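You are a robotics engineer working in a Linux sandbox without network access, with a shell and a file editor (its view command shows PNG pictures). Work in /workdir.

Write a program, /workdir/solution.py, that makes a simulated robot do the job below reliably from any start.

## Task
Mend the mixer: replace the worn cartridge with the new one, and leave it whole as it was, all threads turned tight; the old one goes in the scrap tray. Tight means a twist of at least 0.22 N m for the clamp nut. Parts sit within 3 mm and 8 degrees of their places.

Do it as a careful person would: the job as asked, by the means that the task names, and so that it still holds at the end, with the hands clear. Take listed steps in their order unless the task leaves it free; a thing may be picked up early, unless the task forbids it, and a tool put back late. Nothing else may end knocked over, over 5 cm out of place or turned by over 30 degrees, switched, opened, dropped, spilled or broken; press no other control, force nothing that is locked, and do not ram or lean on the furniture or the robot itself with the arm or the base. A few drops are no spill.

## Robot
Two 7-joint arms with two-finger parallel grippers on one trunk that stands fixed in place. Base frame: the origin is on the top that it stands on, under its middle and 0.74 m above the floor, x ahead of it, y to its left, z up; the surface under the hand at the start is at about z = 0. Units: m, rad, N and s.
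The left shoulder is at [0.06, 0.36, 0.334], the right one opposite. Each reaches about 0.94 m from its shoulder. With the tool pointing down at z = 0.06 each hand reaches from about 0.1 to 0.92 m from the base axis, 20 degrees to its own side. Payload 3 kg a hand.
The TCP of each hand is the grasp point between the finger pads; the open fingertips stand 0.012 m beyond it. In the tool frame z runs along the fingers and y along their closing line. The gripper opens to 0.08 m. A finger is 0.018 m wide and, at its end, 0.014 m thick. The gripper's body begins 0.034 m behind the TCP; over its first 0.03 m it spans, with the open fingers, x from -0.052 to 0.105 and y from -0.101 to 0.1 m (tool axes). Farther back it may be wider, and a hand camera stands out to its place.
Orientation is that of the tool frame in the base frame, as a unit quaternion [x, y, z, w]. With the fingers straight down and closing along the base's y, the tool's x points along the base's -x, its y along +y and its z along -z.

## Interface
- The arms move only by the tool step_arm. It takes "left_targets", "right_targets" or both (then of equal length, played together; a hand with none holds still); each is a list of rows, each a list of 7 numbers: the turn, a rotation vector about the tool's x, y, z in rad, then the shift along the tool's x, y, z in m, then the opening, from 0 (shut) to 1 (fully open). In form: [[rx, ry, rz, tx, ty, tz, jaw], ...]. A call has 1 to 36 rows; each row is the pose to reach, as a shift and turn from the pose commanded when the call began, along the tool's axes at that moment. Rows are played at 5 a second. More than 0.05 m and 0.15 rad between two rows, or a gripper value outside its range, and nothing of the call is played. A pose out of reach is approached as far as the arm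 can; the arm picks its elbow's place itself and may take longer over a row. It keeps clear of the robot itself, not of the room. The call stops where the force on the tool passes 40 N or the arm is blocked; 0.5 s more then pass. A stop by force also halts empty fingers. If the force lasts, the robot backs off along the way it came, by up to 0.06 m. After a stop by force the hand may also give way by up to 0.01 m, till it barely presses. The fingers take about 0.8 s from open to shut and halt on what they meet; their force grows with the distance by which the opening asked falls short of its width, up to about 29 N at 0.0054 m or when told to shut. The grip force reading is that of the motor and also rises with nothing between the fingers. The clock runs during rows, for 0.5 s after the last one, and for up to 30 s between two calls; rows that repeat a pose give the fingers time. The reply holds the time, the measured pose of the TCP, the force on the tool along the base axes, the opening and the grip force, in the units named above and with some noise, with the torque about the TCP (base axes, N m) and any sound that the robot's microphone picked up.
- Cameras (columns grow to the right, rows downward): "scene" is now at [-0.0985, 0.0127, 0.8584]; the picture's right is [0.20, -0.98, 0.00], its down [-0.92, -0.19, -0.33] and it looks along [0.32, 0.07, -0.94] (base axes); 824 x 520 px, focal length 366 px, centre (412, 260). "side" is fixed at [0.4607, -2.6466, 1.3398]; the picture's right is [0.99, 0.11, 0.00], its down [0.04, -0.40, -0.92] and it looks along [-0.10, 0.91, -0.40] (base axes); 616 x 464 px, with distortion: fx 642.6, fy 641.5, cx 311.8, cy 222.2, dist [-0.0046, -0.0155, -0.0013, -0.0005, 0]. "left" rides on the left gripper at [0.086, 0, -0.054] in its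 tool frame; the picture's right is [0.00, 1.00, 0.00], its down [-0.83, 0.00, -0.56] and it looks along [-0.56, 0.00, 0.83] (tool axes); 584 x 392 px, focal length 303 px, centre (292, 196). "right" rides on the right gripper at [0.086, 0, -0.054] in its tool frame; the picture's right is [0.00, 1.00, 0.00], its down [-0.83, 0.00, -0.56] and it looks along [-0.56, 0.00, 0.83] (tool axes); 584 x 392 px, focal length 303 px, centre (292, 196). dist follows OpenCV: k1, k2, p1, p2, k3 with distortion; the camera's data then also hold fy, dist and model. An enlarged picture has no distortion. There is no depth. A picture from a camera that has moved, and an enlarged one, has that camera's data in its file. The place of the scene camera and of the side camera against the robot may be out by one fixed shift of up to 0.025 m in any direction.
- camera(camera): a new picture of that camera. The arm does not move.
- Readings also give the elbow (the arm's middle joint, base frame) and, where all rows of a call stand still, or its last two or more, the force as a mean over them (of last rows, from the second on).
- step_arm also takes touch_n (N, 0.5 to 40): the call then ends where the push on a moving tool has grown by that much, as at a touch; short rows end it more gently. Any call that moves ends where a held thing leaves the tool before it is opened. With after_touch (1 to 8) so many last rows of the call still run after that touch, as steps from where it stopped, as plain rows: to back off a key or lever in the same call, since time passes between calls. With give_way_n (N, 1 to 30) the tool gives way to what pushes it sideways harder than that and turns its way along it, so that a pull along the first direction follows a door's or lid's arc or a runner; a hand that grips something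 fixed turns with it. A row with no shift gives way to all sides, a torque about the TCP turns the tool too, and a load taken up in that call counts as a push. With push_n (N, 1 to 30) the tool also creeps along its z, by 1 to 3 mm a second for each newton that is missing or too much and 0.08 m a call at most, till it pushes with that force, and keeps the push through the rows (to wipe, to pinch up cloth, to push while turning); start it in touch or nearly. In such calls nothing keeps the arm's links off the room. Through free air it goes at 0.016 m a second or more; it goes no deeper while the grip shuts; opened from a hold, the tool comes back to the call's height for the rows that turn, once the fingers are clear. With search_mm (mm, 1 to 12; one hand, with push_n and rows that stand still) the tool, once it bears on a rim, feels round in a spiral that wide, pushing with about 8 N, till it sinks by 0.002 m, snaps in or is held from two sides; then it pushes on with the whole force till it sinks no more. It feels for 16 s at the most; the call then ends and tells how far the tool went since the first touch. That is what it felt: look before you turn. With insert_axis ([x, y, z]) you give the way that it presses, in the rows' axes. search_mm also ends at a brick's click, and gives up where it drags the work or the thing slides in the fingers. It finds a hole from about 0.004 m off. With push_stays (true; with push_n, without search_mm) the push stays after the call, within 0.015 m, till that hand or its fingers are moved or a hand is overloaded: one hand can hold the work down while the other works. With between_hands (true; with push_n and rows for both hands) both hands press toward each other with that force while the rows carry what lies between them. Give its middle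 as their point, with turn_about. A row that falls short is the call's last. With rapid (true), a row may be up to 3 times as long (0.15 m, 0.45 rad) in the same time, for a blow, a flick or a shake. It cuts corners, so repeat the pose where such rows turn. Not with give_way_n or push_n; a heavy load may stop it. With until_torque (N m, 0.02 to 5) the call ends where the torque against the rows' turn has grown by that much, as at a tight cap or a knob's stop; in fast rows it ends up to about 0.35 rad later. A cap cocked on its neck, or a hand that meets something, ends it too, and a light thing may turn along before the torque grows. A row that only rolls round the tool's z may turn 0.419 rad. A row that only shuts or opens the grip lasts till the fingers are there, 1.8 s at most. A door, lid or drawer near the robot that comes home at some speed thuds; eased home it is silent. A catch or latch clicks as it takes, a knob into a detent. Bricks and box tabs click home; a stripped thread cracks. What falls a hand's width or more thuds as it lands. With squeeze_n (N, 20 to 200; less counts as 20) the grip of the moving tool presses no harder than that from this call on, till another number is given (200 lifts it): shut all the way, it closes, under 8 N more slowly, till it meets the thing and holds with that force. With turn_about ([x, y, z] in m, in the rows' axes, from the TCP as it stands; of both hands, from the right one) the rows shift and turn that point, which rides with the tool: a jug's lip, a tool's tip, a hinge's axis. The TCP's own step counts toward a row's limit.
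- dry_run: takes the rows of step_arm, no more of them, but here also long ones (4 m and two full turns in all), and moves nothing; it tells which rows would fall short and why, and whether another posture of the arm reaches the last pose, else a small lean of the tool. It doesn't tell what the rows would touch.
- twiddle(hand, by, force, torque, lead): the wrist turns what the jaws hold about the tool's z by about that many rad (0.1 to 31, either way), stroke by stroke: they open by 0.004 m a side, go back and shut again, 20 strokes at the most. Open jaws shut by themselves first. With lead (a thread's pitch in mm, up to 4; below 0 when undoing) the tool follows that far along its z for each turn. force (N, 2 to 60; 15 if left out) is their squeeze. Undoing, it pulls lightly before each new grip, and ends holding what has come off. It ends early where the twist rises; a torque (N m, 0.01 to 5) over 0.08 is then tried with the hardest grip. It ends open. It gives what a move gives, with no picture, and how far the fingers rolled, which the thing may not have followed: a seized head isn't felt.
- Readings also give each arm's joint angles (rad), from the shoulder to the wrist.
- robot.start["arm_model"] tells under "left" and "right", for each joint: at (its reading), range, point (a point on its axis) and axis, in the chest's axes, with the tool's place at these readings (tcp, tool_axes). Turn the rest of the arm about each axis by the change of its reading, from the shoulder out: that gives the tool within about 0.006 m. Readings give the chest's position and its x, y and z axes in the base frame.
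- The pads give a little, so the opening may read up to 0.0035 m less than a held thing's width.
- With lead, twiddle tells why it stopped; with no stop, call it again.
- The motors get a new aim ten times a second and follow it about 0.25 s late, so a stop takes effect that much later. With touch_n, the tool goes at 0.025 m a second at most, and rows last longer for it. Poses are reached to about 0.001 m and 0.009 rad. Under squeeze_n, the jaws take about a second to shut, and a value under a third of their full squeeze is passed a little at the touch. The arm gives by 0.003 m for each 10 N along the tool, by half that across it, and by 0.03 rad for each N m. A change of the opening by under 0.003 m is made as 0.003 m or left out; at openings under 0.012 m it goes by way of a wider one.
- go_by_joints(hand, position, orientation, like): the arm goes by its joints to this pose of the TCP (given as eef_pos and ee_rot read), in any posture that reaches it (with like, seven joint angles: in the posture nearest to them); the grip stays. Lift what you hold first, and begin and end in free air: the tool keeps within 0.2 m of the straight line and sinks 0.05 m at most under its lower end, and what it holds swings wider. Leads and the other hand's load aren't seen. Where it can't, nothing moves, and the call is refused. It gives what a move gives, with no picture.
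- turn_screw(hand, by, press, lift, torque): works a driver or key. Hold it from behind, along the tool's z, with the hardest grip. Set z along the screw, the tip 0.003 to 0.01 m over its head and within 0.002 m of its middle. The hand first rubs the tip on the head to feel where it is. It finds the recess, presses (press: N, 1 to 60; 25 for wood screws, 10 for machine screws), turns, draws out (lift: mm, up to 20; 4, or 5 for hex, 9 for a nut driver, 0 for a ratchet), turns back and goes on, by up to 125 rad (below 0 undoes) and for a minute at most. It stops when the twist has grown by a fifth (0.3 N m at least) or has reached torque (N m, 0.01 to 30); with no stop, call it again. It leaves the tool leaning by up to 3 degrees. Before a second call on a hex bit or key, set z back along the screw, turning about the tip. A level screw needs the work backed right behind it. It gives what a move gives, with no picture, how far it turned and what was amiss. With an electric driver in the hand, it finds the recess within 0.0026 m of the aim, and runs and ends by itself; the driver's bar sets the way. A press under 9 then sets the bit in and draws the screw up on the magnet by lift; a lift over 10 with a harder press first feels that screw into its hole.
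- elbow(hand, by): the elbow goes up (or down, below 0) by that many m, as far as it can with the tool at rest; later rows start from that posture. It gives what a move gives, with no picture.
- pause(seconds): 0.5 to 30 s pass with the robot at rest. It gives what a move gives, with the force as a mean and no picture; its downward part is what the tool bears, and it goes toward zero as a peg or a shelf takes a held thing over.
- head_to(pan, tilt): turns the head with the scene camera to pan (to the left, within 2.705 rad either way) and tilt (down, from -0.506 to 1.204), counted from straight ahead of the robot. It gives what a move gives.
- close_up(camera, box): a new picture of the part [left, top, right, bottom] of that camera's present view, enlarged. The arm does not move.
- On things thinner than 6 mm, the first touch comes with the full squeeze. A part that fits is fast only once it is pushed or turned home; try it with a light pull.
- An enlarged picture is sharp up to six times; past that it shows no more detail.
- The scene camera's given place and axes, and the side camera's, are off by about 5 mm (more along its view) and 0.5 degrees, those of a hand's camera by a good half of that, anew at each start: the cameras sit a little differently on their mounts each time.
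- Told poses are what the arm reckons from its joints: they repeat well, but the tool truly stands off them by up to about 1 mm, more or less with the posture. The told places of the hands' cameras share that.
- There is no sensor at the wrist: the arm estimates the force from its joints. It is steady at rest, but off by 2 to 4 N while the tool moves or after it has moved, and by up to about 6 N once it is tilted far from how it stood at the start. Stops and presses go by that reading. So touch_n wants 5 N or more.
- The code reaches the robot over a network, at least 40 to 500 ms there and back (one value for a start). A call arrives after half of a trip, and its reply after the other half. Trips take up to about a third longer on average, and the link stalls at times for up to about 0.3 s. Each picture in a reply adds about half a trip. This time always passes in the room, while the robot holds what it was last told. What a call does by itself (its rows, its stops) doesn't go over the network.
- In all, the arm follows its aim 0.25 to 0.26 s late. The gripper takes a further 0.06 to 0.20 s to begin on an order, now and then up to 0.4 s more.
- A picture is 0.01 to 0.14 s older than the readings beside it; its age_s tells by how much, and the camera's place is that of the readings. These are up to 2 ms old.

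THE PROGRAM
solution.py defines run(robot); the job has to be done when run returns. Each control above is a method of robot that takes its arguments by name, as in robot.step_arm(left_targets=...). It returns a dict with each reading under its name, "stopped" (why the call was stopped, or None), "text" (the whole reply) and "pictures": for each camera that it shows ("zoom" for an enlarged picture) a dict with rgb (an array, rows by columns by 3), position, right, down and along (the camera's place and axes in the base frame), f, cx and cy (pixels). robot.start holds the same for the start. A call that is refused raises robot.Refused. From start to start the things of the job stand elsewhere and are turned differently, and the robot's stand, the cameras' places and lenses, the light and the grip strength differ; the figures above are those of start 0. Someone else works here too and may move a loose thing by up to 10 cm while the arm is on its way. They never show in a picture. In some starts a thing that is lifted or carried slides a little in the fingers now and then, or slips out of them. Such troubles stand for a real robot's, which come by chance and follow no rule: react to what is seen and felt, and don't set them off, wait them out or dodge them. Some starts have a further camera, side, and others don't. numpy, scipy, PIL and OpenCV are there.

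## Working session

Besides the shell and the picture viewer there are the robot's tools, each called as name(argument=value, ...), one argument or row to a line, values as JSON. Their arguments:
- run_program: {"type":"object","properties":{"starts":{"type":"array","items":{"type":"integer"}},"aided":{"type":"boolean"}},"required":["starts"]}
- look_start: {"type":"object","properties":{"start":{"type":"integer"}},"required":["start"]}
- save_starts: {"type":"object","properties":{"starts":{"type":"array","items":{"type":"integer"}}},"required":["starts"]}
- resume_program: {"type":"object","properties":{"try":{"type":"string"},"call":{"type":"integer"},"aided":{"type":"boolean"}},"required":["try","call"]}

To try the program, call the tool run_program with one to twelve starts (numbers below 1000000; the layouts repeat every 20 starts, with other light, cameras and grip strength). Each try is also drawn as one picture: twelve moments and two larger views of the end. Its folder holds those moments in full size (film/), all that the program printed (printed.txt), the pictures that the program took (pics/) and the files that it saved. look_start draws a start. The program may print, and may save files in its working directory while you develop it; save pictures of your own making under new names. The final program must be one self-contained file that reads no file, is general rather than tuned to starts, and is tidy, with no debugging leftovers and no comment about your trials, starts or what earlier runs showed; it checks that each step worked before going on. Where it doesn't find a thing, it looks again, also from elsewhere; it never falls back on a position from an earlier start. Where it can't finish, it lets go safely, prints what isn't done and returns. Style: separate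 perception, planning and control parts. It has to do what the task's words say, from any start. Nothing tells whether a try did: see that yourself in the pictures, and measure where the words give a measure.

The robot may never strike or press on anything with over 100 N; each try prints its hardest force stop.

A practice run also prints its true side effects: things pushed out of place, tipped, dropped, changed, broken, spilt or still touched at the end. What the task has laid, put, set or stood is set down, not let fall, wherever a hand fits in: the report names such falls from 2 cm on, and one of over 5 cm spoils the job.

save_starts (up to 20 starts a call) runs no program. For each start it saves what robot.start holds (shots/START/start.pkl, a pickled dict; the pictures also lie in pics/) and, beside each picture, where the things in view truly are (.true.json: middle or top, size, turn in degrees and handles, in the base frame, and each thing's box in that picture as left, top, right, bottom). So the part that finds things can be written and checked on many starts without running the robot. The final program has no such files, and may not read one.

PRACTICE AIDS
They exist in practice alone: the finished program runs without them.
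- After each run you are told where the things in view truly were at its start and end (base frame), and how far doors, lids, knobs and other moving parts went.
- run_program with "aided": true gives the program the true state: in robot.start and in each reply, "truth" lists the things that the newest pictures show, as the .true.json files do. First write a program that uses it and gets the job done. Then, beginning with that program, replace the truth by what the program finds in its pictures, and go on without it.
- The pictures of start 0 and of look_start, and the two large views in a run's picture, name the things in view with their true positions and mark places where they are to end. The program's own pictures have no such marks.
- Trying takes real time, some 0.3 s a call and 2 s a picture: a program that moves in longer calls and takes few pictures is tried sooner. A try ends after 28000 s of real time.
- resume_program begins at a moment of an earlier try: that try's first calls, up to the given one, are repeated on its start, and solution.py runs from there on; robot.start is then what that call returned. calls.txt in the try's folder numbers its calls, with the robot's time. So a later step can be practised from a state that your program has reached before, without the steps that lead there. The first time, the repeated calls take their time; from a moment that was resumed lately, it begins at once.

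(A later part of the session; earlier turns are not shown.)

```bash
cd /workdir && cat src/50_control.py src/60_hands.py
```

```text
# =============================================================================
# Control: one arm's moves, grips and touches
# =============================================================================

class Arm:
    """One arm. Rows are counted from where the tool is measured to be, so that each call takes
    out what the last one left over."""
    ROWS_A_CALL = 22

    def __init__(self, robot, side):
        self.robot, self.side = robot, side
        self.sounds = ""
        self.read(robot.start)
        self.jaw = min(1.0, self.opening / FULL_OPENING)

    def read(self, reply):
        def reading(name):
            return reply[f"{self.side}_{name}"]

        self.tool = Pose(np.array(reading("eef_pos"), float),
                         Rotation.from_quat(reading("ee_rot")).as_matrix())
        self.opening, self.joints = reading("opening"), reading("joint angles")
        self.sounds += "".join(line for line in reply["text"].splitlines() if line.startswith("heard"))

    @property
    def stance(self):
        stance = stance_of(self.side, self.tool)
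        stance[3] = self.joints[6] + wrap(stance[3] - self.joints[6])
        return stance

    def call(self, control, **arguments):
        """Use one of the robot's controls. Gives why it stopped, or an empty text."""
        try:
            reply = getattr(self.robot, control)(**arguments)
        except self.robot.Refused as refusal:
            raise Trouble(f"the {self.side} arm refused a move: {refusal}") from refusal
        self.read(reply)
        stop = reply["stopped"] or ""
        if "left the tool" in stop:
            raise Slipped(f"a part slipped out of the {self.side} hand")
        if "out of reach" in reply["text"]:
            raise Stopped(f"the {self.side} arm fell short")
        return stop

    def rows(self, poses):
        """The rows for these poses, with turns that run on past half a turn."""
        rows, last = [], np.zeros(3)
        for pose in poses:
            step = self.tool.inverse() @ pose
            short = Rotation.from_matrix(step.axes).as_rotvec()
            long = short * (1 - 2 * np.pi / max(np.linalg.norm(short), 1e-9))
            last = short if np.linalg.norm(short - last) <= np.linalg.norm(long - last) else long
            rows.append([float(value) for value in (*last, *step.origin, self.jaw)])
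        return {f"{self.side}_targets": rows}

    def can_follow(self, poses):
        picks = np.unique(np.linspace(0, len(poses) - 1, 34).round().astype(int))
        try:
            return "fall short" not in self.robot.dry_run(**self.rows([poses[i] for i in picks]))["text"]
        except self.robot.Refused:
            return False

    def follow(self, poses, touch=None):
        """Go through these poses. With touch (N) the move ends at that push; tells whether it did."""
        options = {} if touch is None else {"touch_n": touch}
        for first in range(0, len(poses), self.ROWS_A_CALL):
            stop = self.call("step_arm", **self.rows(poses[first:first + self.ROWS_A_CALL]), **options)
            if "as much as was asked" in stop:
                return True
            if stop:
                raise Stopped(f"the {self.side} hand was stopped: {stop}")
        return False

    def travel(self, poses, opening=None):
        """Go through these poses and come to rest, opening an empty hand on the way."""
        if opening is not None:
            self.jaw = opening / FULL_OPENING
        self.follow(poses + poses[-1:] * 2)

    def line_to(self, goal, stride=0.025):
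        way, swing = goal.origin - self.tool.origin, turn_between(self.tool.axes, goal.axes)
        count = int(max(np.linalg.norm(way) / stride, np.linalg.norm(swing) / 0.1)) + 1
        return [self.tool.turned(share * swing).shifted(share * way)
                for share in np.arange(1, count + 1) / count]

    def move_to(self, goal, stride=0.025):
        self.travel(self.line_to(goal, stride))

    def feel_to(self, goal, force=7.0, stride=0.002):
        """Go slowly and straight toward a pose. Tells whether something stopped the tool."""
        return self.follow(self.line_to(goal, stride), force)

    def close_in(self, goal, steps=3):
        """Come to a pose along the tool, ending in short steps that each correct the last."""
        for left in range(steps, -1, -1):
            if self.feel_to(backed(goal, 0.003 * left), 14.0, 0.005):
                raise Trouble(f"the {self.side} hand met something on its way in")

    def set_opening(self, opening, wait=0):
        self.jaw = min(1.0, opening / FULL_OPENING)
        self.follow([self.tool] * (1 + wait))

    def press(self, force, **options):
        """Push along the tool with this force, standing still otherwise."""
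        self.call("step_arm", **self.rows([self.tool] * 5), push_n=force, **options)

    def press_and_twist(self, force, angles):
        """Push along the tool while it turns about its axis through these angles."""
        turns = [self.tool.turned(angle * self.tool.axes[:, 2]) for angle in angles]
        self.call("step_arm", **self.rows(turns), push_n=force)

    def twiddle(self, **options):
        stop = self.call("twiddle", hand=self.side, **options)
        self.jaw = 0.0 if "still held" in stop else min(1.0, self.opening / FULL_OPENING)
        return stop

    def straighten(self):
        """Take the plainest posture on the spot, pointing down with the wrist untwisted."""
        distance, azimuth, height = self.stance[:3]
        tool = tool_at(self.side, [np.clip(distance, 0.36, 0.6), azimuth, height, 0, 0, 0])
        self.call("go_by_joints", hand=self.side, position=[*map(float, tool.origin)],
                  orientation=[*map(float, Rotation.from_matrix(tool.axes).as_quat())],
                  like=[-HANDEDNESS[self.side] * float(azimuth), 0.0, 0.0, 2.5, 0.0, 0.9, 0.0])

    def pause(self, seconds):
        self.call("pause", seconds=seconds)
# =============================================================================
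# Skills: looking, taking, carrying and setting down
# =============================================================================

class Worker:
    """The robot at the bench: its arms, its cameras and what it knows."""

    def __init__(self, robot):
        self.world = World()
        self.arms = {side: Arm(robot, side) for side in SHOULDERS}
        self.cameras = {side: Camera(robot, side, lambda arm=arm: arm.tool)
                        for side, arm in self.arms.items()}
        self.cameras["scene"] = Camera(robot, "scene")
        self.arm = self.arms["right"]   # the one at work; the other rests
        self.load = self.held = None    # the part in its hand, and its pose in the tool frame
        self.leads = {}                 # where to begin looking for parts whose pose is not sure
        self.barred = []                # moves on the way to which an arm was stopped

    # --- getting about -------------------------------------------------------

    def go(self, moves, back=HOVER):
        """Bring a hand to the first of these moves that it can get to, stopping short by back."""
        failed = list(self.barred)
        for move in moves:
            if len(failed) > 40:
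                break
            if not any(move.is_like(other) for other in failed):
                self.take_turn(move.side)
                try:
                    if self.travel(move, back):
                        return move
                except Stopped:
                    self.barred.append(move)
                    raise
                failed.append(move)
        self.barred.clear()
        raise Trouble("no hand gets there")

    def travel(self, move, back=0.0):
        arm, hover = self.arms[move.side], backed(move.tool, back)
        points = hand_cloud(move.opening)
        if self.load:
            points = np.vstack([points, self.held.outer(PARTS[self.load].shape.points[::3])])
        routes = ([arm.line_to(hover)] if close_to(arm.tool, hover, 0.02, 0.2) else
                  plan_routes(self.world.obstacles(), move.side, arm.stance, hover, points))
        for route in routes:
            if arm.can_follow(route + [backed(move.tool, back / 2), move.tool]):
                arm.travel(route, None if self.load else move.opening)
                return True
        return False

    def rest(self, side):
        arm, move = self.arms[side], rest_move(side)
        if not close_to(arm.tool, move.tool, 0.02, 0.2) and not self.travel(move):
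            self.unwind(arm)
            if not self.travel(move):
                raise Trouble(f"the {side} hand does not get clear")

    def unwind(self, arm):
        """Lift an empty hand well over everything and straighten its arm."""
        arm.move_to(arm.tool.shifted(max(0.0, 0.33 - arm.tool.origin[2]) * UP))
        arm.straighten()

    def take_turn(self, side):
        """Let this arm work, with the other out of its way."""
        if self.arm.side != side:
            self.rest(self.arm.side)
            self.arm = self.arms[side]

    def look_from(self, sides, target, unlike=(), rise=HOVER + 0.01):
        now = {side: arm.tool for side, arm in self.arms.items()}
        return self.go(plan_looks(self.world, sides, target, now, unlike, rise), back=0.0)

    # --- looking -------------------------------------------------------------

    def view(self, point=None, size=0.0):
        return self.cameras[self.arm.side].view(point, size)

    def view_of(self, name, pose, margin=0.03):
        shape = PARTS[name].shape
        return self.view(pose.outer(shape.middle), np.max(shape.high - shape.low) + 2 * margin)

    def screens(self, *but):
        """What may stand between the working hand's camera and a thing."""
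        hand = [(fingers(round(self.arm.opening + 0.0005 * bool(self.load), 3)), self.arm.tool)]
        if self.load and self.load not in but:
            hand.append((PARTS[self.load].shape, self.arm.tool @ self.held))
        return self.world.sights("leaflet", *but) + hand

    def calibrate(self, side):
        """Find how a hand's camera sits, from views of the mixer. The working hand's views also
        tell exactly where the mixer stands."""
        world, camera, tools, views = self.world, self.cameras[side], [], []
        leading = side == working_side(world)
        camera.mount = None
        for _ in range(3 if leading else 2):
            target = world.mixer.shifted(0.05 * UP).origin
            tools.append(self.look_from([side], target, tools, rise=0.16).tool)
            views.append(self.view(target, 0.22))
            if leading and len(views) == 1:
                mixer = best_of(search(views[0], WHOLE_MIXER, [world.mixer], 0.04,
                                       LEVEL * [1, 1, 8, 1, 1, 1], step=0.004, swing=0.1), MAYBE)
                if mixer is None:
                    raise Trouble("the hand camera does not show the mixer")
                world.mixer = Pose.level(mixer.origin * [1, 1, 0], mixer.heading)
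        mount, world.mixer = fit_mount(views, world, (0.004, 0.004, 0.03) if leading else (1e-5,) * 3)
        for view in views:
            view.camera = view.told @ mount
        if max(edge_support(view, PLATE, world.mixer, world.sights("plate"))[0] for view in views) < SURE:
            raise Trouble(f"the {side} hand's views of the mixer do not agree")
        camera.mount = mount

    def ready_camera(self, side):
        """Calibrate this hand's camera before its first use. Tells whether the hand had to move."""
        needed = self.cameras[side].mount is None
        if needed:
            self.calibrate(side)
        return needed

    def survey(self):
        """Look over the bench from the head with both arms at rest; find the tray again."""
        for side in self.arms:
            self.rest(side)
        world, scene = self.world, self.cameras["scene"]
        view = scene.view()
        world.leaflet = find_leaflet(view, world.sights("leaflet")) or world.leaflet
        world.tray = find_tray(view, world.sights("tray", "leaflet")) or world.tray
        world.bench, world.bare = bench_maps(view, world)
        return view

    def wide_views(self, lead):
        """Views of the bench for as long as they are wanted: over the lead, from the head, and
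        from all round the mixer."""
        middle = self.world.mixer.origin
        if lead is not None:
            self.look_with_any(lead * [1, 1, 0], rise=0.24)
            yield self.view()
        whole = self.survey()
        yield self.cameras["scene"].view(middle, 0.5)
        yield whole
        for angle in headings(6):
            with suppress(Trouble):
                self.look_with_any(middle + 0.16 * unit(angle), rise=0.24)
                yield self.view()

    def look_with_any(self, target, unlike=(), rise=HOVER + 0.01):
        """Bring a hand with a calibrated camera over a point."""
        while self.ready_camera(self.look_from(ranked_sides(self.world), target, unlike, rise).side):
            pass

    def inspect(self, name, spot):
        """Look at a spot closely, from as many sides as it takes. Gives the part's pose or None."""
        world, tools, views = self.world, [], []
        aloft = np.linalg.norm((spot - world.mixer.origin)[:2]) < 0.03
        target = spot * [1, 1, 0] + (world.summit if aloft else PARTS[name].shape.middle[2]) * UP
        for count in range(1, 5):
            self.look_with_any(target, tools, HOVER + (0.03 if aloft else 0.015))
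            tools.append(self.arm.tool)
            views.append(self.view(target, 0.17 if name == "lever" else 0.13))
            merit, poses = examine(views, world, name, target, self.screens(name))
            if merit < (MAYBE if count < 3 else SURE):
                return None
            pose = replace(poses[-1], origin=np.mean([pose.origin for pose in poses], 0))
            target, lead = pose.outer(PARTS[name].shape.middle), np.inf
            if name == "new" and pose.tilt < 0.6:
                angle, lead = turn_to_tab(views, poses, world.sights("leaflet", name))
                pose = pose.turned(angle * pose.axes[:, 2])
            plain = pose.tilt < 0.03 and not aloft and name != "new"
            if merit >= SURE and (plain or count > 1) and (lead > 6 or count == 4):
                return pose
        return None

    def locate(self, name):
        """Make sure of where a loose part is, searching for it if need be."""
        world = self.world
        if name in world.loose and name not in self.leads:
            return
        lead, known = self.leads.get(name), world.loose.pop(name, None)
        if lead is not None:
            world.strangers.append(lead * [1, 1, 0])
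        world.strangers.append(world.mixer.origin + (world.summit - 0.02) * UP)
        pose = None if known is None else self.inspect(name, lead)
        if pose is None:
            pose = self.hunt(name, lead)
        world.strangers.clear()
        world.loose[name] = pose
        self.leads.pop(name, None)

    def hunt(self, name, lead):
        tried = []
        for view in self.wide_views(lead):
            for sighting in find_anywhere(view, self.world, name, self.screens(name))[:3]:
                spot = sighting.pose.outer(PARTS[name].shape.middle)
                if sighting.merit >= MAYBE and all(np.linalg.norm(spot - old) > 0.015 for old in tried):
                    tried.append(spot)
                    with suppress(Trouble):
                        pose = self.inspect(name, spot)
                        if pose is not None:
                            return pose
        raise Trouble(f"the {PARTS[name].title} is nowhere to be seen")

    def doubt(self, name, place):
        self.leads[name] = np.array(place, float)

    def is_holding(self):
        return self.load is not None and self.arm.opening > PARTS[self.load].width - 0.01

    def check_hold(self):
        """See how the part sits in the hand now."""
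        name, arm = self.load, self.arm
        if not self.is_holding():
            raise Slipped(f"the {PARTS[name].title} is not in the hand")
        held = find_in_hand(self.view_of(name, arm.tool @ self.held, 0.018), name, arm.tool,
                            self.held, self.screens(name))
        self.held = self.held if held is None else held

    # --- taking and setting down ---------------------------------------------

    def grip(self, name, pose):
        self.arm.set_opening(0.0)
        if abs(self.arm.opening - PARTS[name].width) > 0.005:
            raise Trouble(f"the fingers did not close on the {PARTS[name].title}")
        self.note_held(name, pose)

    def note_held(self, name, pose):
        held = self.arm.tool.inverse() @ pose
        self.load = name
        self.held = held.shifted([0.0, -held.outer(PARTS[name].waists[0] * UP)[1], 0.0])
        self.world.loose.pop(name, None)

    def lift_clear(self, way):
        """Draw the held part this way until it is free of the mixer or off the bench."""
        part, arm = PARTS[self.load], self.arm
        pose = arm.tool @ self.held
        aloft = np.linalg.norm((pose.origin - self.world.mixer.origin)[:2]) < 0.03
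        if aloft:
            arm.move_to(arm.tool.shifted(0.014 * way), 0.002)
        rise = (self.world.summit + 0.015 if aloft else HOVER) - part.lowest(arm.tool @ self.held)
        arm.move_to(arm.tool.shifted(max(rise, 0.001) * way), 0.012)
        self.check_hold()

    def pick_up(self, name, takers, to_fit=False):
        world = self.world
        for _ in range(5):
            self.locate(name)
            pose = world.loose[name]
            move = self.go(plan_grasps(world, name, takers, to_fit))
            if self.ready_camera(move.side):
                continue
            seen = find_again(self.view_of(name, pose), name, pose, self.screens(name))
            self.doubt(name, pose.outer(PARTS[name].shape.middle))
            if seen is not None and close_to(seen, pose, 0.012, 0.25):
                self.arm.close_in(seen @ pose.inverse() @ move.tool)
                self.grip(name, seen)
                aloft = seen.origin[2] > 0.06
                return self.lift_clear(UP if aloft else -move.tool.axes[:, 2])
        raise Trouble(f"the {PARTS[name].title} does not stay where it was seen")

    def put_down(self, spots, is_ready):
        """Set the held part on one of the spots that spots() gives. is_ready(view, place) looks at
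        the place from above, and notes what it sees."""
        name, arm = self.load, self.arm
        for _ in range(5):
            move = self.go(plan_puts(self.world, arm.side, name, self.held, spots(), arm.tool))
            place = (move.tool @ self.held).outer(PARTS[name].shape.middle[2] * UP)
            if is_ready(self.view(), place * [1, 1, 0]):
                break
        else:
            raise Trouble(f"there is no free place for the {PARTS[name].title}")
        self.check_hold()
        floor = self.world.floor(place)
        tool = move.tool.shifted((floor - PARTS[name].lowest(move.tool @ self.held)) * UP)
        if arm.feel_to(backed(tool, 0.02), 12.0, 0.005):
            self.world.strangers.append(place * [1, 1, 0])
            raise Trouble(f"something is in the way of the {PARTS[name].title}")
        arm.feel_to(tool.shifted(-0.004 * UP))
        self.let_go()

    def let_go(self):
        """Open the fingers, a crack at first so that the part settles between them, and back off."""
        name, arm = self.load, self.arm
        pose = arm.tool @ self.held
        self.load = None
        self.world.loose[name] = pose
        self.doubt(name, pose.outer(PARTS[name].shape.middle))
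        if pose.tilt > 0.1:
            arm.set_opening(PARTS[name].width + 0.005, wait=4)
        arm.set_opening(finger_room(name)[0])
        arm.move_to(backed(arm.tool, HOVER), 0.015)

    def confirm(self, name):
        """See whether a part that was let go stands where it was left."""
        pose = self.world.loose[name]
        if pose.tilt < 0.1:
            upright = Pose.level([*pose.origin[:2], self.world.floor(pose.origin)], pose.heading)
            seen = find_again(self.view_of(name, upright), name, upright, self.screens(name))
            if seen is not None:
                self.world.loose[name] = seen
                del self.leads[name]

    def put_on_bench(self, takers):
        """Set the held part down, as near upright as can be, for the first of these hands."""
        name, world = self.load, self.world

        def is_free(view, place):
            if is_bare(view, place, PARTS[name].radius + 0.012, self.screens("tray", *world.loose)):
                return True
            world.strangers.append(place)
            return False

        self.put_down(partial(bench_spots, world, name, {self.arm.side, *takers[:1]}), is_free)
        self.confirm(name)

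    def put_in_tray(self):
        name, world = self.load, self.world

        def has_stayed(view, _):
            tray = find_tray(view, self.screens("tray"))
            if tray is None:
                raise Trouble("the tray is not where it was")
            stayed = np.linalg.norm(tray.origin - world.tray.origin) < 0.008
            world.tray = tray
            return stayed

        self.put_down(partial(tray_spots, world), has_stayed)
        self.confirm(name)

    def recover(self):
        """After a trouble, get the hand free: set down what it still holds, or note where that
        may have fallen."""
        arm = self.arm
        arm.pause(1.5)
        if self.is_holding():
            self.lift_clear(UP)
            return self.put_on_bench([working_side(self.world)])
        if self.load:
            self.doubt(self.load, arm.tool.origin)
            self.load = None
        arm.set_opening(max(arm.opening, 0.02) + 0.016 if arm.opening > 0.01 else 0.0)
        if arm.tool.origin[2] < 0.15:
            arm.move_to(backed(arm.tool, HOVER), 0.015)

    def give_up(self):
        """Set down whatever is still held, right where the hand is, and get the hand clear."""
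        arm = self.arm
        with suppress(Trouble):
            if self.is_holding():
                arm.feel_to(arm.tool.shifted(-arm.tool.origin[2] * UP), stride=0.004)
                self.let_go()
        with suppress(Trouble):
            self.rest(arm.side)
```

```bash
cd /workdir && cat src/70_job.py dev/trace.py dev/ed.py dev/core.py
```

```text
# =============================================================================
# The job
# =============================================================================

NUT_PITCH = 1.5    # mm
THREAD = 0.004     # how far above its seat the nut rests when it is off its thread
NUT_TORQUE = 0.4   # N m, well over the 0.22 that count as tight
PUSH_FITS = ("sleeve", "lever")
TRIES = 10


class Job(Worker):
    """The steps of mending the mixer."""

    def steps(self):
        """(what is to be done, how) in order."""
        yield "find the mixer, the tray and the new cartridge", self.get_bearings
        for name in reversed(STACK):
            yield f"take off the {PARTS[name].title}", partial(self.set_aside, name)
        yield "put the worn cartridge in the scrap tray", self.scrap
        for name in ("new", *STACK):
            yield f"fit the {PARTS[name].title}", partial(self.fit, name)
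        yield "see that the worn cartridge is in the tray, and clear the hands", self.finish

    def persist(self, step):
        """Do a step; after a trouble, free the hand and take the step up from where things stand."""
        for attempt in range(1, TRIES + 1):
            try:
                if attempt > 1:
                    self.recover()
                return step()
            except Trouble as trouble:
                if attempt == TRIES:
                    raise
                print(f"trying again: {trouble}")

    def get_bearings(self):
        world, scene = self.world, self.cameras["scene"]
        for side in self.arms:
            self.rest(side)
        scene.mount = None
        view = scene.view()
        seen = find_mixer(view)
        if seen is None:
            raise Trouble("the mixer is not to be seen")
        world.mixer = Pose.level(seen.origin * [1, 1, 0], seen.heading)
        world.fitted = ["old", *STACK]
        world.leaflet = find_leaflet(view, world.sights("leaflet"))
        self.calibrate(working_side(world))
        scene.mount = Pose((world.mixer.origin - seen.origin) @ view.told.axes, np.eye(3))
        self.survey()
        view = scene.view(world.mixer.origin, 0.6)
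        new = best_of(find_anywhere(view, world, "new", world.sights("new")), MAYBE)
        if new is None:
            self.locate("new")
        else:
            world.loose["new"] = new
            self.doubt("new", new.outer(PARTS["new"].shape.middle))

    # --- taking apart --------------------------------------------------------

    def take_off(self, name):
        """Take the topmost part off the mixer."""
        world, side = self.world, working_side(self.world)
        move = self.go(plan_removals(world, side, name, self.arms[side].tool))
        self.arm.close_in(move.tool)
        if name == "nut":
            self.unscrew()
            return self.pick_up(name, [side])
        self.grip(name, world.seat(name))
        world.fitted.remove(name)
        self.lift_clear(UP)

    def unscrew(self):
        """Undo the nut and leave it resting on its thread, for the arm has to unwind."""
        world, arm = self.world, self.arm
        for _ in range(3):
            if "come off" in arm.twiddle(by=-30, force=30, lead=-NUT_PITCH):
                arm.feel_to(arm.tool.shifted(-0.02 * UP))
                break
        world.fitted.remove("nut")
        world.loose["nut"] = world.seat("nut").shifted(THREAD * UP)
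        self.leave_nut()

    def leave_nut(self):
        self.arm.set_opening(finger_room("nut")[0])
        self.unwind(self.arm)

    def note_if_threaded(self):
        """A nut that sits lower than it would rest is still on its thread."""
        world = self.world
        self.locate("nut")
        if np.linalg.norm(world.loose["nut"].origin - world.seat("nut").origin) < 0.6 * THREAD:
            del world.loose["nut"]
            world.fitted.append("nut")

    def is_set_aside(self, name):
        """Whether a part is off the mixer and out of the tray."""
        self.locate(name)
        middle = self.world.loose[name].outer(PARTS[name].shape.middle)
        return self.world.floor(middle) == 0.0 and middle[2] < 0.05

    def set_aside(self, name):
        takers = [working_side(self.world)]
        if name == "nut" and name not in self.world.fitted:
            self.note_if_threaded()
        if name in self.world.fitted:
            self.take_off(name)
            self.put_on_bench(takers)
        if not self.is_set_aside(name):
            self.pick_up(name, takers)
            self.put_on_bench(takers)
            if not self.is_set_aside(name):
                raise Trouble(f"the {PARTS[name].title} is not on the bench")

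    def in_tray(self, name):
        self.locate(name)
        points = self.world.tray.inner(self.world.loose[name].outer(PARTS[name].shape.points))
        return (np.abs(points[:, :2]).max(0) < TRAY.high[:2]).all() and points[:, 2].min() < 0.012

    def scrap(self):
        """Stand the worn cartridge in the tray, by way of the bench if no hand reaches both."""
        for _ in range(5):
            self.survey()
            if self.world.tray is None:
                raise Trouble("the scrap tray is not to be seen")
            takers = tray_takers(self.world)
            if "old" in self.world.fitted:
                self.take_off("old")
            else:
                self.pick_up("old", takers)
            if self.arm.side in takers:
                self.put_in_tray()
                if self.in_tray("old"):
                    return
            else:
                self.put_on_bench(takers)
        raise Trouble("the worn cartridge does not get into the tray")

    # --- putting together ----------------------------------------------------

    def fit(self, name):
        """Take a part, standing it up or handing it over first if need be, and fit it."""
        world, side = self.world, working_side(self.world)
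        if name in world.fitted:
            self.take_off(name)
            self.put_on_bench([side])
        for _ in range(6):
            self.pick_up(name, [side], to_fit=True)
            if self.arm.side == side and plan_fittings(world, side, name, self.held):
                self.insert(name)
                return self.check_seated(name)
            self.put_on_bench([side])
        raise Trouble(f"there is no hold on the {PARTS[name].title} with which to fit it")

    def foot_height(self):
        """How far the held part is above its seat."""
        return (self.arm.tool @ self.held).origin[2] - PARTS[self.load].seat

    def insert(self, name):
        world, arm, part = self.world, self.arm, PARTS[name]
        moves = rank_at_mixer(world, name, plan_fittings(world, arm.side, name, self.held), arm.tool)
        above = (world.summit + 0.015 - part.seat) * UP
        move = self.go((replace(move, tool=move.tool.shifted(above)) for move in moves), back=0.0)
        self.check_hold()
        seated = min((move.tool for move in plan_fittings(world, arm.side, name, self.held) or [move]),
                     key=lambda tool: np.linalg.norm(turn_between(tool.axes, arm.tool.axes)))
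        arm.sounds = ""
        self.slide_on(name, seated)
        if name in PUSH_FITS:
            self.press_home()
        if name == "nut":
            self.screw_down(seated)
        else:
            self.let_go()

    def slide_on(self, name, seated):
        """Lower the part over the mixer until it bears on its seat, its catch or its thread."""
        arm, part = self.arm, PARTS[name]
        slack = {"nut": 0.0065, "sleeve": 0.006, "lever": 0.005}.get(name, 0.0025)
        for rise in (0.008, 0.005, 0.002):
            if arm.feel_to(seated.shifted((part.entry - part.seat + rise) * UP), 10.0, 0.004):
                break
        for _ in range(4):
            arm.feel_to(arm.tool.shifted(-(self.foot_height() + 0.004) * UP))
            if self.foot_height() > slack:
                self.check_hold()
            if self.foot_height() <= slack:
                return
            if name == "new" and self.foot_height() < 0.008:
                arm.press_and_twist(6.0, 0.16 * np.sin(np.linspace(0, 2 * np.pi, 21)))
            else:
                arm.press(9.0, search_mm=4)
        raise Trouble(f"the {part.title} does not go on")

    def press_home(self):
        for force in (15, 22, 30, 30):
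            if "snap" not in self.arm.sounds:
                self.arm.press(force)
        if "snap" not in self.arm.sounds:
            raise Trouble(f"the {PARTS[self.load].title} does not snap home")

    def screw_down(self, seated):
        """Take the nut squarely where it rests on its thread, and turn it tight."""
        world, arm, part = self.world, self.arm, PARTS["nut"]
        square = Pose(world.seat("nut").origin + (THREAD + part.grip) * UP, tool_axes(yaw_of(seated)))
        arm.set_opening(part.width + 0.008)
        self.load = None
        world.fitted.append("nut")
        arm.close_in(square, steps=1)
        for _ in range(4):
            if "torque asked for" in arm.twiddle(by=30, force=30, lead=NUT_PITCH, torque=NUT_TORQUE):
                break
        else:
            raise Trouble("the clamp nut does not get tight")
        self.leave_nut()
        self.go(plan_removals(world, arm.side, "nut", arm.tool))

    def check_seated(self, name):
        world = self.world
        seat = world.seat(name)
        sighting = measure_on_mixer(self.view_of(name, seat, 0.02), name, seat, self.screens(name))
        if sighting.merit < MAYBE or not close_to(sighting.pose, seat, 0.0025, 0.1):
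            raise Trouble(f"the {PARTS[name].title} is not on its seat")
        world.loose.pop(name, None)
        self.leads.pop(name, None)
        if name not in world.fitted:
            world.fitted.append(name)

    def finish(self):
        world = self.world
        tray = world.tray
        self.survey()
        if np.linalg.norm(world.tray.origin - tray.origin) > 0.015:
            self.doubt("old", world.tray.origin)
        if not self.in_tray("old"):
            self.scrap()
        for side in self.arms:
            self.rest(side)


def run(robot):
    job = Job(robot)
    steps = list(job.steps())
    for index, (_, step) in enumerate(steps):
        try:
            job.persist(step)
        except Trouble as trouble:
            with suppress(Trouble):
                job.recover()
            job.give_up()
            print(f"Stopped: {trouble}. Not done:", "; ".join(what for what, _ in steps[index:]))
            return
    print("The mixer is whole again, and the worn cartridge is in the scrap tray.")
# ---- dev tracing
import builtins, time as _time, traceback as _tb, functools as _ft
np.set_printoptions(suppress=True,precision=1,linewidth=200)
_LOG=open('log.txt','w'); _S=dict(truth={},t=0,n=0,job=None,depth=0,cpu=_time.process_time())
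_NAMES={'mixer lever':'lever','cover sleeve':'sleeve','clamp nut':'nut','pressure ring':'ring','worn cartridge':'old','new cartridge':'new','scrap tray':'tray'}
def log(*a): builtins.print(f"{_S['n']:4d} {_S['t']:6.1f}",'  '*_S['depth'],*a,file=_LOG,flush=True)
class _Robot:
    def __init__(s,r): s._r=r; s.start=r.start; s.Refused=r.Refused; s._take(r.start)
    def _take(s,rep):
        _S['t']=rep.get('time_s',_S['t'])
        for t in rep.get('truth') or []:
            if t['name'] in _NAMES: _S['truth'][_NAMES[t['name']]]=dict(t,at=_S['n'])
    def __getattr__(s,k):
        def f(**a):
            _S['n']+=1
            try: rep=getattr(s._r,k)(**a)
            except s.Refused as e: log('REFUSED',k,str(e)[:200]); raise
            s._take(rep); txt=rep['text']; j=_S['job']
            notes=[l[l.find('(row'):][:110] if k=='dry_run' else l[:150] for l in txt.split('\n') if l.startswith(('heard','fingers rolled')) or 'out of reach' in l or 'fall short' in l or (a.get('search_mm') and 'search' in l)]
            st=rep.get('stopped') or ''
            if (notes or st or k in('twiddle','elbow','go_by_joints') or 'push_n' in a) and j:
                sd=j.arm.side
                log('.',k,{x:y for x,y in a.items() if x in('push_n','search_mm','touch_n')} or '','TOUCH' if 'as much as' in st else st[:110],*notes,*((np.array(rep[sd+'_eef_pos'])*1000,rep[sd+'_contact_force'],rep[sd+'_joint angles'] if k in('twiddle','elbow','go_by_joints') else '') if k!='dry_run' else ()))
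            return rep
        return f
def _err(n,pose):
    t=_S['truth'].get(n)
    if pose is None: return 'None'
    s=f"at{pose.origin*1000} tilt {np.degrees(pose.tilt):.0f}"
    if t is None or 'centre' not in t: return s
    P=pose.outer(PARTS[n].shape.points); c=(P.min(0)+P.max(0))/2
    if t['tilt']<8:
        h=np.radians(t['yaw']-90); o=np.array([*t['centre'][:2],t['foot_top_z'][0]])-unit(h)*{'lever':.0298,'new':.0015,'old':.0015}.get(n,0)
        s+=f" ERR{(pose.origin-o)*1000}"+(f" dh {np.degrees(wrap(pose.heading-h)):.1f}" if n in('lever','new') else '')
    else: s+=f" ERR~{(pose.outer(PARTS[n].shape.middle)-t['centre'])*1000}"
    return s+f" (true tilt {t['tilt']}{'' if t['at']>=_S['n']-1 else ' stale'})"
def _wrap(owner,name,after=None,quiet=False):
    f=owner[name] if isinstance(owner,dict) else getattr(owner,name)
    @_ft.wraps(f)
    def g(*a,**k):
        if not quiet: log('>',name,*[x if isinstance(x,(str,list)) else x*1000 for x in a if isinstance(x,(str,np.ndarray))]); _S['depth']+=1
        try: r=f(*a,**k)
        except Trouble as e:
            if not getattr(e,'_l',0): log('!!',name,e); e._l=1
            raise
        finally: _S['depth']-=not quiet
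        if after: log('=',name,after(r,*a,**k))
        return r
    owner.__setitem__(name,g) if isinstance(owner,dict) else setattr(owner,name,g)
for _n in 'set_aside scrap fit finish pick_up put_on_bench put_in_tray recover hunt insert survey unwind'.split(): _wrap(Job,_n)
_wrap(Job,'calibrate',lambda r,j,s:f"{j.cameras[s].mount.origin*1000} {Rotation.from_matrix(j.cameras[s].mount.axes).as_rotvec()*1000} mixer {j.world.mixer.origin*1000} {np.degrees(j.world.mixer.heading):.1f} "+_err('sleeve',j.world.seat('sleeve')),True)
_wrap(Job,'inspect',lambda r,j,n,s:_err(n,r))
_wrap(Job,'go',lambda r,j,*a,**k:f"{r.side} {r.tool.origin*1000} twist,pitch,roll {np.degrees(stance_of(r.side,r.tool)[3:]).round()}",True)
_wrap(Job,'check_hold',lambda r,j:f"{j.load} {j.held.origin*1000} lean {np.degrees(lean_of(j.held)):.1f} o {j.arm.opening} "+_err(j.load,j.arm.tool@j.held),True)
_G=globals(); _best=best_of
def best_of(s,least):
    _S['merit']=f"m{s[0].merit:.2f}({s[0].edges:.2f},{s[0].colour:.2f},{s[0].shown:.2f})" if s else 'none'; return _best(s,least)
_wrap(_G,'find_again',lambda r,v,n,*a,**k:f"{n} {_S['merit']} "+_err(n,r),True)
_wrap(_G,'find_in_hand',lambda r,*a:_S['merit']+(' NOT SEEN' if r is None else ''),True)
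_wrap(_G,'find_tray',lambda r,*a:f"{_S['merit']} {None if r is None else r.origin*1000} true {_S['truth'].get('tray',{}).get('top')}",True)
_wrap(_G,'examine',lambda r,v,w,n,*a:f"{n} {len(v)} m{r[0]:.2f} "+_err(n,r[1][-1]),True)
_wrap(_G,'turn_to_tab',lambda r,v,p,*a:f"lead {r[1]:.1f} "+_err('new',p[-1].turned(r[0]*p[-1].axes[:,2])),True)
_wrap(_G,'measure_on_mixer',lambda r,v,n,*a:f"{n} m{r.merit:.2f} "+_err(n,r.pose),True)
_wrap(_G,'find_anywhere',lambda r,v,w,n,*a:f"{n} "+' | '.join(f"m{s.merit:.2f} {(s.pose.origin*1000).round()} t{np.degrees(s.pose.tilt):.0f}" for s in r[:3])+f" TRUE {_S['truth'].get(n,{}).get('centre')} {_S['truth'].get(n,{}).get('tilt')}",True)
_wrap(_G,'is_bare',lambda r,*a:str(r),True)
import pickle as _pk
_REC=[]
def _plain(x):
    if isinstance(x,View): return ('View',x.told.origin,x.centre,x.focal,_plain(x.camera),_plain(x.told))
    if isinstance(x,Pose): return ('Pose',x.origin,x.axes)
    if isinstance(x,World): return ('World',{k:_plain(v) for k,v in vars(x).items() if k not in('bench','bare')})
    if isinstance(x,Shape): return ('Shape',next((k for k,v in _G.items() if v is x),None) or next((k for k,v in PARTS.items() if v.shape is x),None) or 2*float(x.blocks[0].pose.origin[1]-x.blocks[0].half[1]))
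    if isinstance(x,dict): return {k:_plain(v) for k,v in x.items()}
    if isinstance(x,(list,tuple)): return [_plain(v) for v in x]
    return x
def _record(name):
    f=_G[name]
    def g(*a):
        _REC.append(dict(fn=name,n=_S['n'],args=_plain(a),truth=dict(_S['truth']))); return f(*a)
    _G[name]=g
for _n in 'find_in_hand find_again examine measure_on_mixer find_anywhere fit_mount plan_grasps'.split(): _record(_n)
_init=Job.__init__
def _init2(s,r): _init(s,r); _S['job']=s
Job.__init__=_init2
_run=run
def run(robot):
    try: _run(_Robot(robot))
    except Exception: log(_tb.format_exc()); builtins.print(_tb.format_exc()[-900:])
    _pk.dump(_REC,open('rec.pkl','wb')); builtins.print('cpu',round(_time.process_time()-_S['cpu']),'calls',_S['n'])
def sub(f,a,b,n=1):
    f='/workdir/'+f; s=open(f).read(); assert s.count(a)==n,(f,a,s.count(a)); open(f,'w').write(s.replace(a,b))
def cut(f,start,end,new):
    f='/workdir/'+f; s=open(f).read(); assert s.count(start)==1,(f,start,s.count(start)); i=s.index(start); j=s.index(end,i+1) if end else len(s); open(f,'w').write(s[:i]+new+s[j:])
# dev: load the sources as one module
import glob,sys,os
sys.path.insert(0,'/workdir/dev')
def source(pattern='/workdir/src/*.py'):
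    G={}
    for f in sorted(glob.glob(pattern)): exec(compile(open(f).read(),f,'exec'),G)
    return G
```

```bash
cd /workdir && W=170 ./lg 022_start10 | grep -v dry_run | grep -n -B14 -A25 "does not snap" | head -90
```

```text
128- 215 569.7 > pick_up sleeve
129- 217 574.0 = go right [ 99.5 139.3 17.9] twist,pitch,roll [28. 0. 0.]
130- 218 574.0 = find_again sleeve m0.49(0.49,1.00,1.00) at[ 99.5 139.3 0. ] tilt 0 ERR[-1.5 -0.7 0. ] (true tilt 0)
131- 225 584.7 = find_in_hand m0.44(0.44,1.00,0.67)
132- 225 584.7 = check_hold sleeve [-0.6 0.2 18. ] lean -0.0 o 0.055 at[ 99.9 140.2 79.8] tilt 0 ERR[-1.1 0.2 -1.2] (true tilt 0)
133- 225 584.7 > insert sleeve
134- 227 588.5 = go right [281. 149.2 171.5] twist,pitch,roll [ 7. 0. -0.]
135- 228 588.5 = find_in_hand m0.49(0.49,1.00,0.67)
136- 228 588.5 = check_hold sleeve [-0.7 0.3 17.8] lean -0.1 o 0.055 at[281.4 150.2 152.9] tilt 0 ERR[-0.6 -0.8 -0.1] (true tilt 0)
137- 232 597.1 . step_arm {'touch_n': 7.0} TOUCH [281.1 149.4 106.7] [2.6, 0.5, 0.9] 
138- 233 598.8 . step_arm {'push_n': 15} [281.2 149.6 106.4] [-0.1, -3.0, 14.2] 
139- 234 600.4 . step_arm {'push_n': 22} [281.6 149.6 105.7] [-0.4, -4.4, 22.2] 
140- 235 602.0 . step_arm {'push_n': 30} [281.6 149.7 105.7] [-4.2, -12.1, 32.0] 
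141- 236 603.7 . step_arm {'push_n': 30} [281.6 149.7 105.7] [-4.0, -13.8, 33.6] 
142: 236 603.7 !! insert the cover sleeve does not snap home
143- 236 603.7 > recover
144- 240 610.5 = find_in_hand m0.50(0.50,1.00,0.68)
145- 240 610.5 = check_hold sleeve [-0.8 0.3 18. ] lean 0.2 o 0.055 at[281. 149.5 153. ] tilt 0 ERR[-1. -0.5 0. ] (true tilt 1)
146- 240 610.5 > put_on_bench
147- 242 614.2 = go right [399.6 139.1 18. ] twist,pitch,roll [11. -0. -0.]
148- 243 614.2 = is_bare True
149- 244 614.2 = find_in_hand m0.47(0.47,1.00,0.68)
150- 244 614.2 = check_hold sleeve [-0.5 0.3 18.1] lean 0.2 o 0.055 at[399.6 140.2 79.7] tilt 0 ERR[-1.4 0.2 -0.3] (true tilt 0)
151- 246 621.4 . step_arm {'touch_n': 7.0} TOUCH [399.3 139.1 17.2] [1.2, -0.6, -0.3] 
152- 249 624.9 = find_again sleeve m0.48(0.48,1.00,1.00) at[399.1 139. 0.2] tilt 0 ERR[-0.9 -1. 0.2] (true tilt 0)
153- 249 624.9 > fit sleeve
154- 249 624.9 > pick_up sleeve
155- 251 627.0 = go right [399.1 139. 18.2] twist,pitch,roll [14. 0. 0.]
156- 252 627.0 = find_again sleeve m0.49(0.49,1.00,1.00) at[399.1 139. 0.2] tilt 0 ERR[-0.9 -1. 0.2] (true tilt 0)
157- 259 637.7 = find_in_hand m0.46(0.46,1.00,0.70)
158- 259 637.7 = check_hold sleeve [-0.6 0.2 19.2] lean -0.2 o 0.0549 at[399.6 139.6 79.1] tilt 0 ERR[-1.4 -0.4 -0.9] (true tilt 0)
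159- 259 637.7 > insert sleeve
160- 261 641.0 = go right [280.9 149.3 172.7] twist,pitch,roll [26. 0. 0.]
161- 262 641.0 = find_in_hand m0.51(0.51,1.00,0.70)
162- 262 641.0 = check_hold sleeve [-0.7 0.2 19.4] lean -0.3 o 0.0549 at[281.6 150.8 153.5] tilt 0 ERR[-0.4 -0.2 -0.5] (true tilt 0)
163- 266 649.4 . step_arm {'touch_n': 7.0} TOUCH [281.2 149.3 107.8] [1.3, -0.9, 0.2] 
164- 267 651.0 . step_arm {'push_n': 15} heard: snap [280.7 149.2 106.5] [-2.4, -5.8, 15.0] 
165- 270 654.7 = measure_on_mixer sleeve m0.54 at[280.7 149.6 87.8] tilt 0 ERR[-1.3 -0.4 -0.2] (true tilt 0)
166- 270 654.7 > fit lever
167- 270 654.7 > pick_up lever
```

```bash
cd /workdir && W=200 ./lg 022_start13 | grep -v dry_run | head -30; ls runs/022_start13 runs/022_start13/pics | head -30; cat runs/022_start13/pics/001_zoom.json 2>/dev/null | head -40
```

```text
## 022_start13
 9 23.6 = go right [295.2 135.7 210. ] twist,pitch,roll [20. -0. 0.]
 12 28.7 = go right [286.9 151.5 210. ] twist,pitch,roll [-69. -0. 0.]
 16 36.4 = go right [286.9 151.5 210. ] twist,pitch,roll [89. -0. 0.]
 17 36.4 = calibrate [ 1.6 0.3 -1.2] [2.3 2.1 0.5] mixer [284.6 152.3 0. ] 179.9 at[284.6 152.3 88. ] tilt 0 ERR[2.6 2.3 0. ] (true tilt 0)
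 17 36.4 > survey
 21 46.4 = find_tray m0.58(0.58,0.84,1.00) [ 340.1 -117.9 -0. ] true [0.337, -0.115, 0.004]
 22 46.4 = find_anywhere new m0.57 [335. 296. 0.] t0 | m0.11 [296. 168. 94.] t32 TRUE [0.333, 0.294, 0.036] 0
 22 46.4 > set_aside lever
 25 60.4 = go right [284.6 152.3 139. ] twist,pitch,roll [56. -0. 0.]
 31 72.1 . step_arm heard: pop [285. 150.9 150.4] [-1.2, -5.4, -4.6] 
 33 73.7 = find_in_hand m0.54(0.54,1.00,0.96)
 33 73.7 = check_hold lever [ 0.3 0. 16.1] lean -0.8 o 0.0472 at[284.5 152.4 155.4] tilt 1 ERR[ 2.7 0.4 -0.6] dh -0.0 (true tilt 0)
 33 73.7 > put_on_bench
 35 78.0 = go right [240.5 0.2 16.2] twist,pitch,roll [48. 1. -0.]
 36 78.0 = is_bare True
 37 78.0 = find_in_hand m0.52(0.52,1.00,0.96)
 37 78.0 = check_hold lever [-0.2 -0.1 15.9] lean -0.7 o 0.0472 at[241.2 0.2 80.8] tilt 0 ERR[ 2.5 0.6 -0.2] dh -0.3 (true tilt 0)
 39 85.8 . step_arm {'touch_n': 7.0} TOUCH [240.4 0.1 15.7] [0.0, -0.6, 1.0] 
 42 89.5 = find_again lever m0.60(0.60,1.00,1.00) at[240.4 -0.5 -0. ] tilt 0 ERR[ 2.7 -0.1 -0. ] dh -1.1 (true tilt 0)
 42 89.5 > set_aside sleeve
 44 93.6 = go right [284.6 152.3 106. ] twist,pitch,roll [26. -0. 0.]
 50 105.2 . step_arm heard: pop [285.1 152.5 119.9] [-0.5, -0.6, -0.9] 
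 52 107.5 = find_in_hand m0.44(0.44,1.00,0.87)
 52 107.5 = check_hold sleeve [ 2.1 -0.2 18.1] lean -0.3 o 0.0546 at[283. 151.5 153.9] tilt 1 ERR[ 2. 1.5 -0.1] (true tilt 0)
 52 107.5 > put_on_bench
 54 112.0 = go right [100.9 142. 18.2] twist,pitch,roll [25. -0. 0.]
 55 112.0 = is_bare True
 56 112.0 = find_in_hand m0.53(0.53,1.00,0.86)
 56 112.0 = check_hold sleeve [ 3.3 -0.2 17.3] lean -0.1 o 0.0546 at[ 99.5 139.9 81.6] tilt 0 ERR[0.5 0.9 0.6] (true tilt 0)
runs/022_start13:
calls.txt
film
film.png
log.txt
pics
printed.txt
rec.pkl
solution.py

runs/022_start13/pics:
000_left.json
000_left.png
000_right.json
000_right.png
000_scene.json
000_scene.png
000_side.json
000_side.png
007_zoom.json
007_zoom.png
013_zoom.json
013_zoom.png
017_zoom.json
017_zoom.png
022_zoom.json
022_zoom.png
027_zoom.json
027_zoom.png
028_zoom.json
```

```bash
cd /workdir && cat dev/draw.py dev/mont.py; cat runs/022_start13/pics/013_zoom.json | tr -d ' \n' | head -c 900; echo; ./lg '022_*' 'calibrate' | cut -c1-150
```

```text
import numpy as np, cv2
def overlay(view,items,others=(),zoom=2,col=(0,255,0),img=None):
    im=cv2.resize(view.rgb,None,fx=zoom,fy=zoom,interpolation=cv2.INTER_CUBIC) if img is None else img
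    for shape,pose in items:
        _,px,n=view.outline(shape,pose,others)
        for p in px: cv2.circle(im,tuple(np.round(((p+.5)*zoom-.5)*8).astype(int)),8,col,-1,cv2.LINE_AA,3)
    return im
import sys,glob
from PIL import Image, ImageDraw
def mont(files,out,cols=2,w=640,labels=None):
    ims=[Image.open(f).convert('RGB') if isinstance(f,str) else Image.fromarray(f) for f in files]
    ims=[i.resize((w,int(i.height*w/i.width)),Image.LANCZOS) for i in ims]
    h=max(i.height for i in ims); rows=(len(ims)+cols-1)//cols
    M=Image.new('RGB',(w*cols,h*rows))
    for k,i in enumerate(ims):
        t=labels[k] if labels else (files[k].split('/')[-1] if isinstance(files[k],str) else str(k))
        ImageDraw.Draw(i).text((3,3),t,fill=(255,255,0))
        M.paste(i,(k%cols*w,k//cols*h))
    M.save(out)
if __name__=='__main__':
    mont(sys.argv[4:],sys.argv[1],int(sys.argv[2]),int(sys.argv[3]))
{"position":[0.2348,0.0743,0.2648],"right":[-0.7098,0.7044,0.0052],"down":[0.5842,0.5844,0.5632],"along":[0.3937,0.4028,-0.8263],"f":403.0,"cx":294.0,"cy":260.4,"age_s":0.085}
## 022_start1
 16 28.9 = calibrate [1.7 1.9 2.4] [ 4.8 1. -1.7] mixer [182.7 100.3 0. ] 179.7 at[182.7 100.3 88. ] tilt 0 ERR[0.7 0.3 0. ] (true tilt 0)
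 150 374.3 = calibrate [ 0.1 0.8 10.2] [ 1.1 0.1 -6.9] mixer [182.7 100.3 0. ] 179.7 at[182.7 100.3 88. ] tilt 0 ERR[-57.3 120.3 88. ] (true tilt 0)
## 022_start10
 16 30.3 = calibrate [-0.9 -0.2 5.6] [4.6 0.4 0.5] mixer [281.1 149.8 0. ] -179.9 at[281.1 149.8 88. ] tilt 0 ERR[-0.9 -0.2 0. ] (true tilt 0)
## 022_start11
 16 29.4 = calibrate [3.2 1.6 0.6] [6.7 4.5 1.6] mixer [282.5 100.2 0. ] -179.9 at[282.5 100.2 88. ] tilt 0 ERR[0.5 0.2 0. ] (true tilt 0)
## 022_start13
 17 36.4 = calibrate [ 1.6 0.3 -1.2] [2.3 2.1 0.5] mixer [284.6 152.3 0. ] 179.9 at[284.6 152.3 88. ] tilt 0 ERR[2.6 2.3 0. ] (true tilt 0)
 355 771.6 = calibrate [ 4.2 -0.2 -3. ] [-1.6 -2.5 4. ] mixer [284.6 152.3 0. ] 179.9 at[284.6 152.3 88. ] tilt 0 ERR[185.6 14.3 88. ] (true tilt 0)
## 022_start15
 17 33.8 = calibrate [ 0.3 1.3 -4.2] [ 2.4 -0.6 -1.3] mixer [231.8 150.6 0. ] 179.9 at[231.8 150.6 88. ] tilt 0 ERR[-0.2 0.6 0. ] (true tilt 0)
 333 715.6 = calibrate [0.1 1.3 4.5] [ 3.4 -4.5 -2.4] mixer [231.8 150.6 0. ] 179.9 at[231.8 150.6 88. ] tilt 0 ERR[ 11.8 151.6 88. ] (true tilt 0)
## 022_start17
 17 31.3 = calibrate [-4. -3.4 2.6] [ 0.2 -5.2 -1.4] mixer [281.7 149.7 0. ] -179.8 at[281.7 149.7 88. ] tilt 0 ERR[-0.3 -0.3 0. ] (true tilt 0)
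## 022_start18
 16 29.1 = calibrate [1.8 1.4 5.3] [6.4 1.7 1.2] mixer [281.5 100.2 0. ] 179.8 at[281.5 100.2 88. ] tilt 0 ERR[-0.5 0.2 0. ] (true tilt 0)
## 022_start19
 16 28.3 = calibrate [0. 1.8 8.9] [6.4 1. 1.8] mixer [282.1 -0.3 0. ] 179.9 at[282.1 -0.3 88. ] tilt 0 ERR[ 0.1 -0.3 0. ] (true tilt 0)
 147 379.0 = calibrate [ 1.5 -0.5 1.3] [1.8 1.4 3.6] mixer [282.1 -0.3 0. ] 179.9 at[282.1 -0.3 88. ] tilt 0 ERR[-117.9 18.7 88. ] (true tilt 0)
## 022_start2
 16 32.3 = calibrate [-0.2 -0.3 0.2] [ 5.3 -4.8 -2.4] mixer [282.2 99.9 0. ] 179.9 at[282.2 99.9 88. ] tilt 0 ERR[ 0.2 -0.1 0. ] (true tilt 0)
## 022_start7
 16 27.3 = calibrate [1.8 0.2 0.4] [ 1.5 -2.1 -0.5] mixer [181.8 0.5 0. ] 179.9 at[181.8 0.5 88. ] tilt 0 ERR[-0.2 0.5 0. ] (true tilt 0)
## 022_start8
 16 33.4 = calibrate [-2.4 -0. 1.4] [5.1 0.9 3. ] mixer [282.4 0.6 0. ] -179.8 at[282.4 0.6 88. ] tilt 0 ERR[0.4 0.6 0. ] (true tilt 0)
 163 449.8 = calibrate [0.3 1.2 1.7] [ 2.9 1.1 -2.4] mixer [282.4 0.6 0. ] -179.8 at[282.4 0.6 88. ] tilt 0 ERR[ 102.4 -138.4 88. ] (true tilt 0)
## 022_start9
 16 38.8 = calibrate [1. 1.9 2.1] [5.7 0.8 1.6] mixer [282.4 -0.7 0. ] 179.8 at[282.4 -0.7 88. ] tilt 0 ERR[ 0.4 -0.7 0. ] (true tilt 0)
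 148 420.8 = calibrate [-1.6 -3. -3.2] [-4.2 -2.5 -1.4] mixer [282.4 -0.7 0. ] 179.8 at[282.4 -0.7 88. ] tilt 0 ERR[162.4 -81.7 88. ] (true tilt 0)
```

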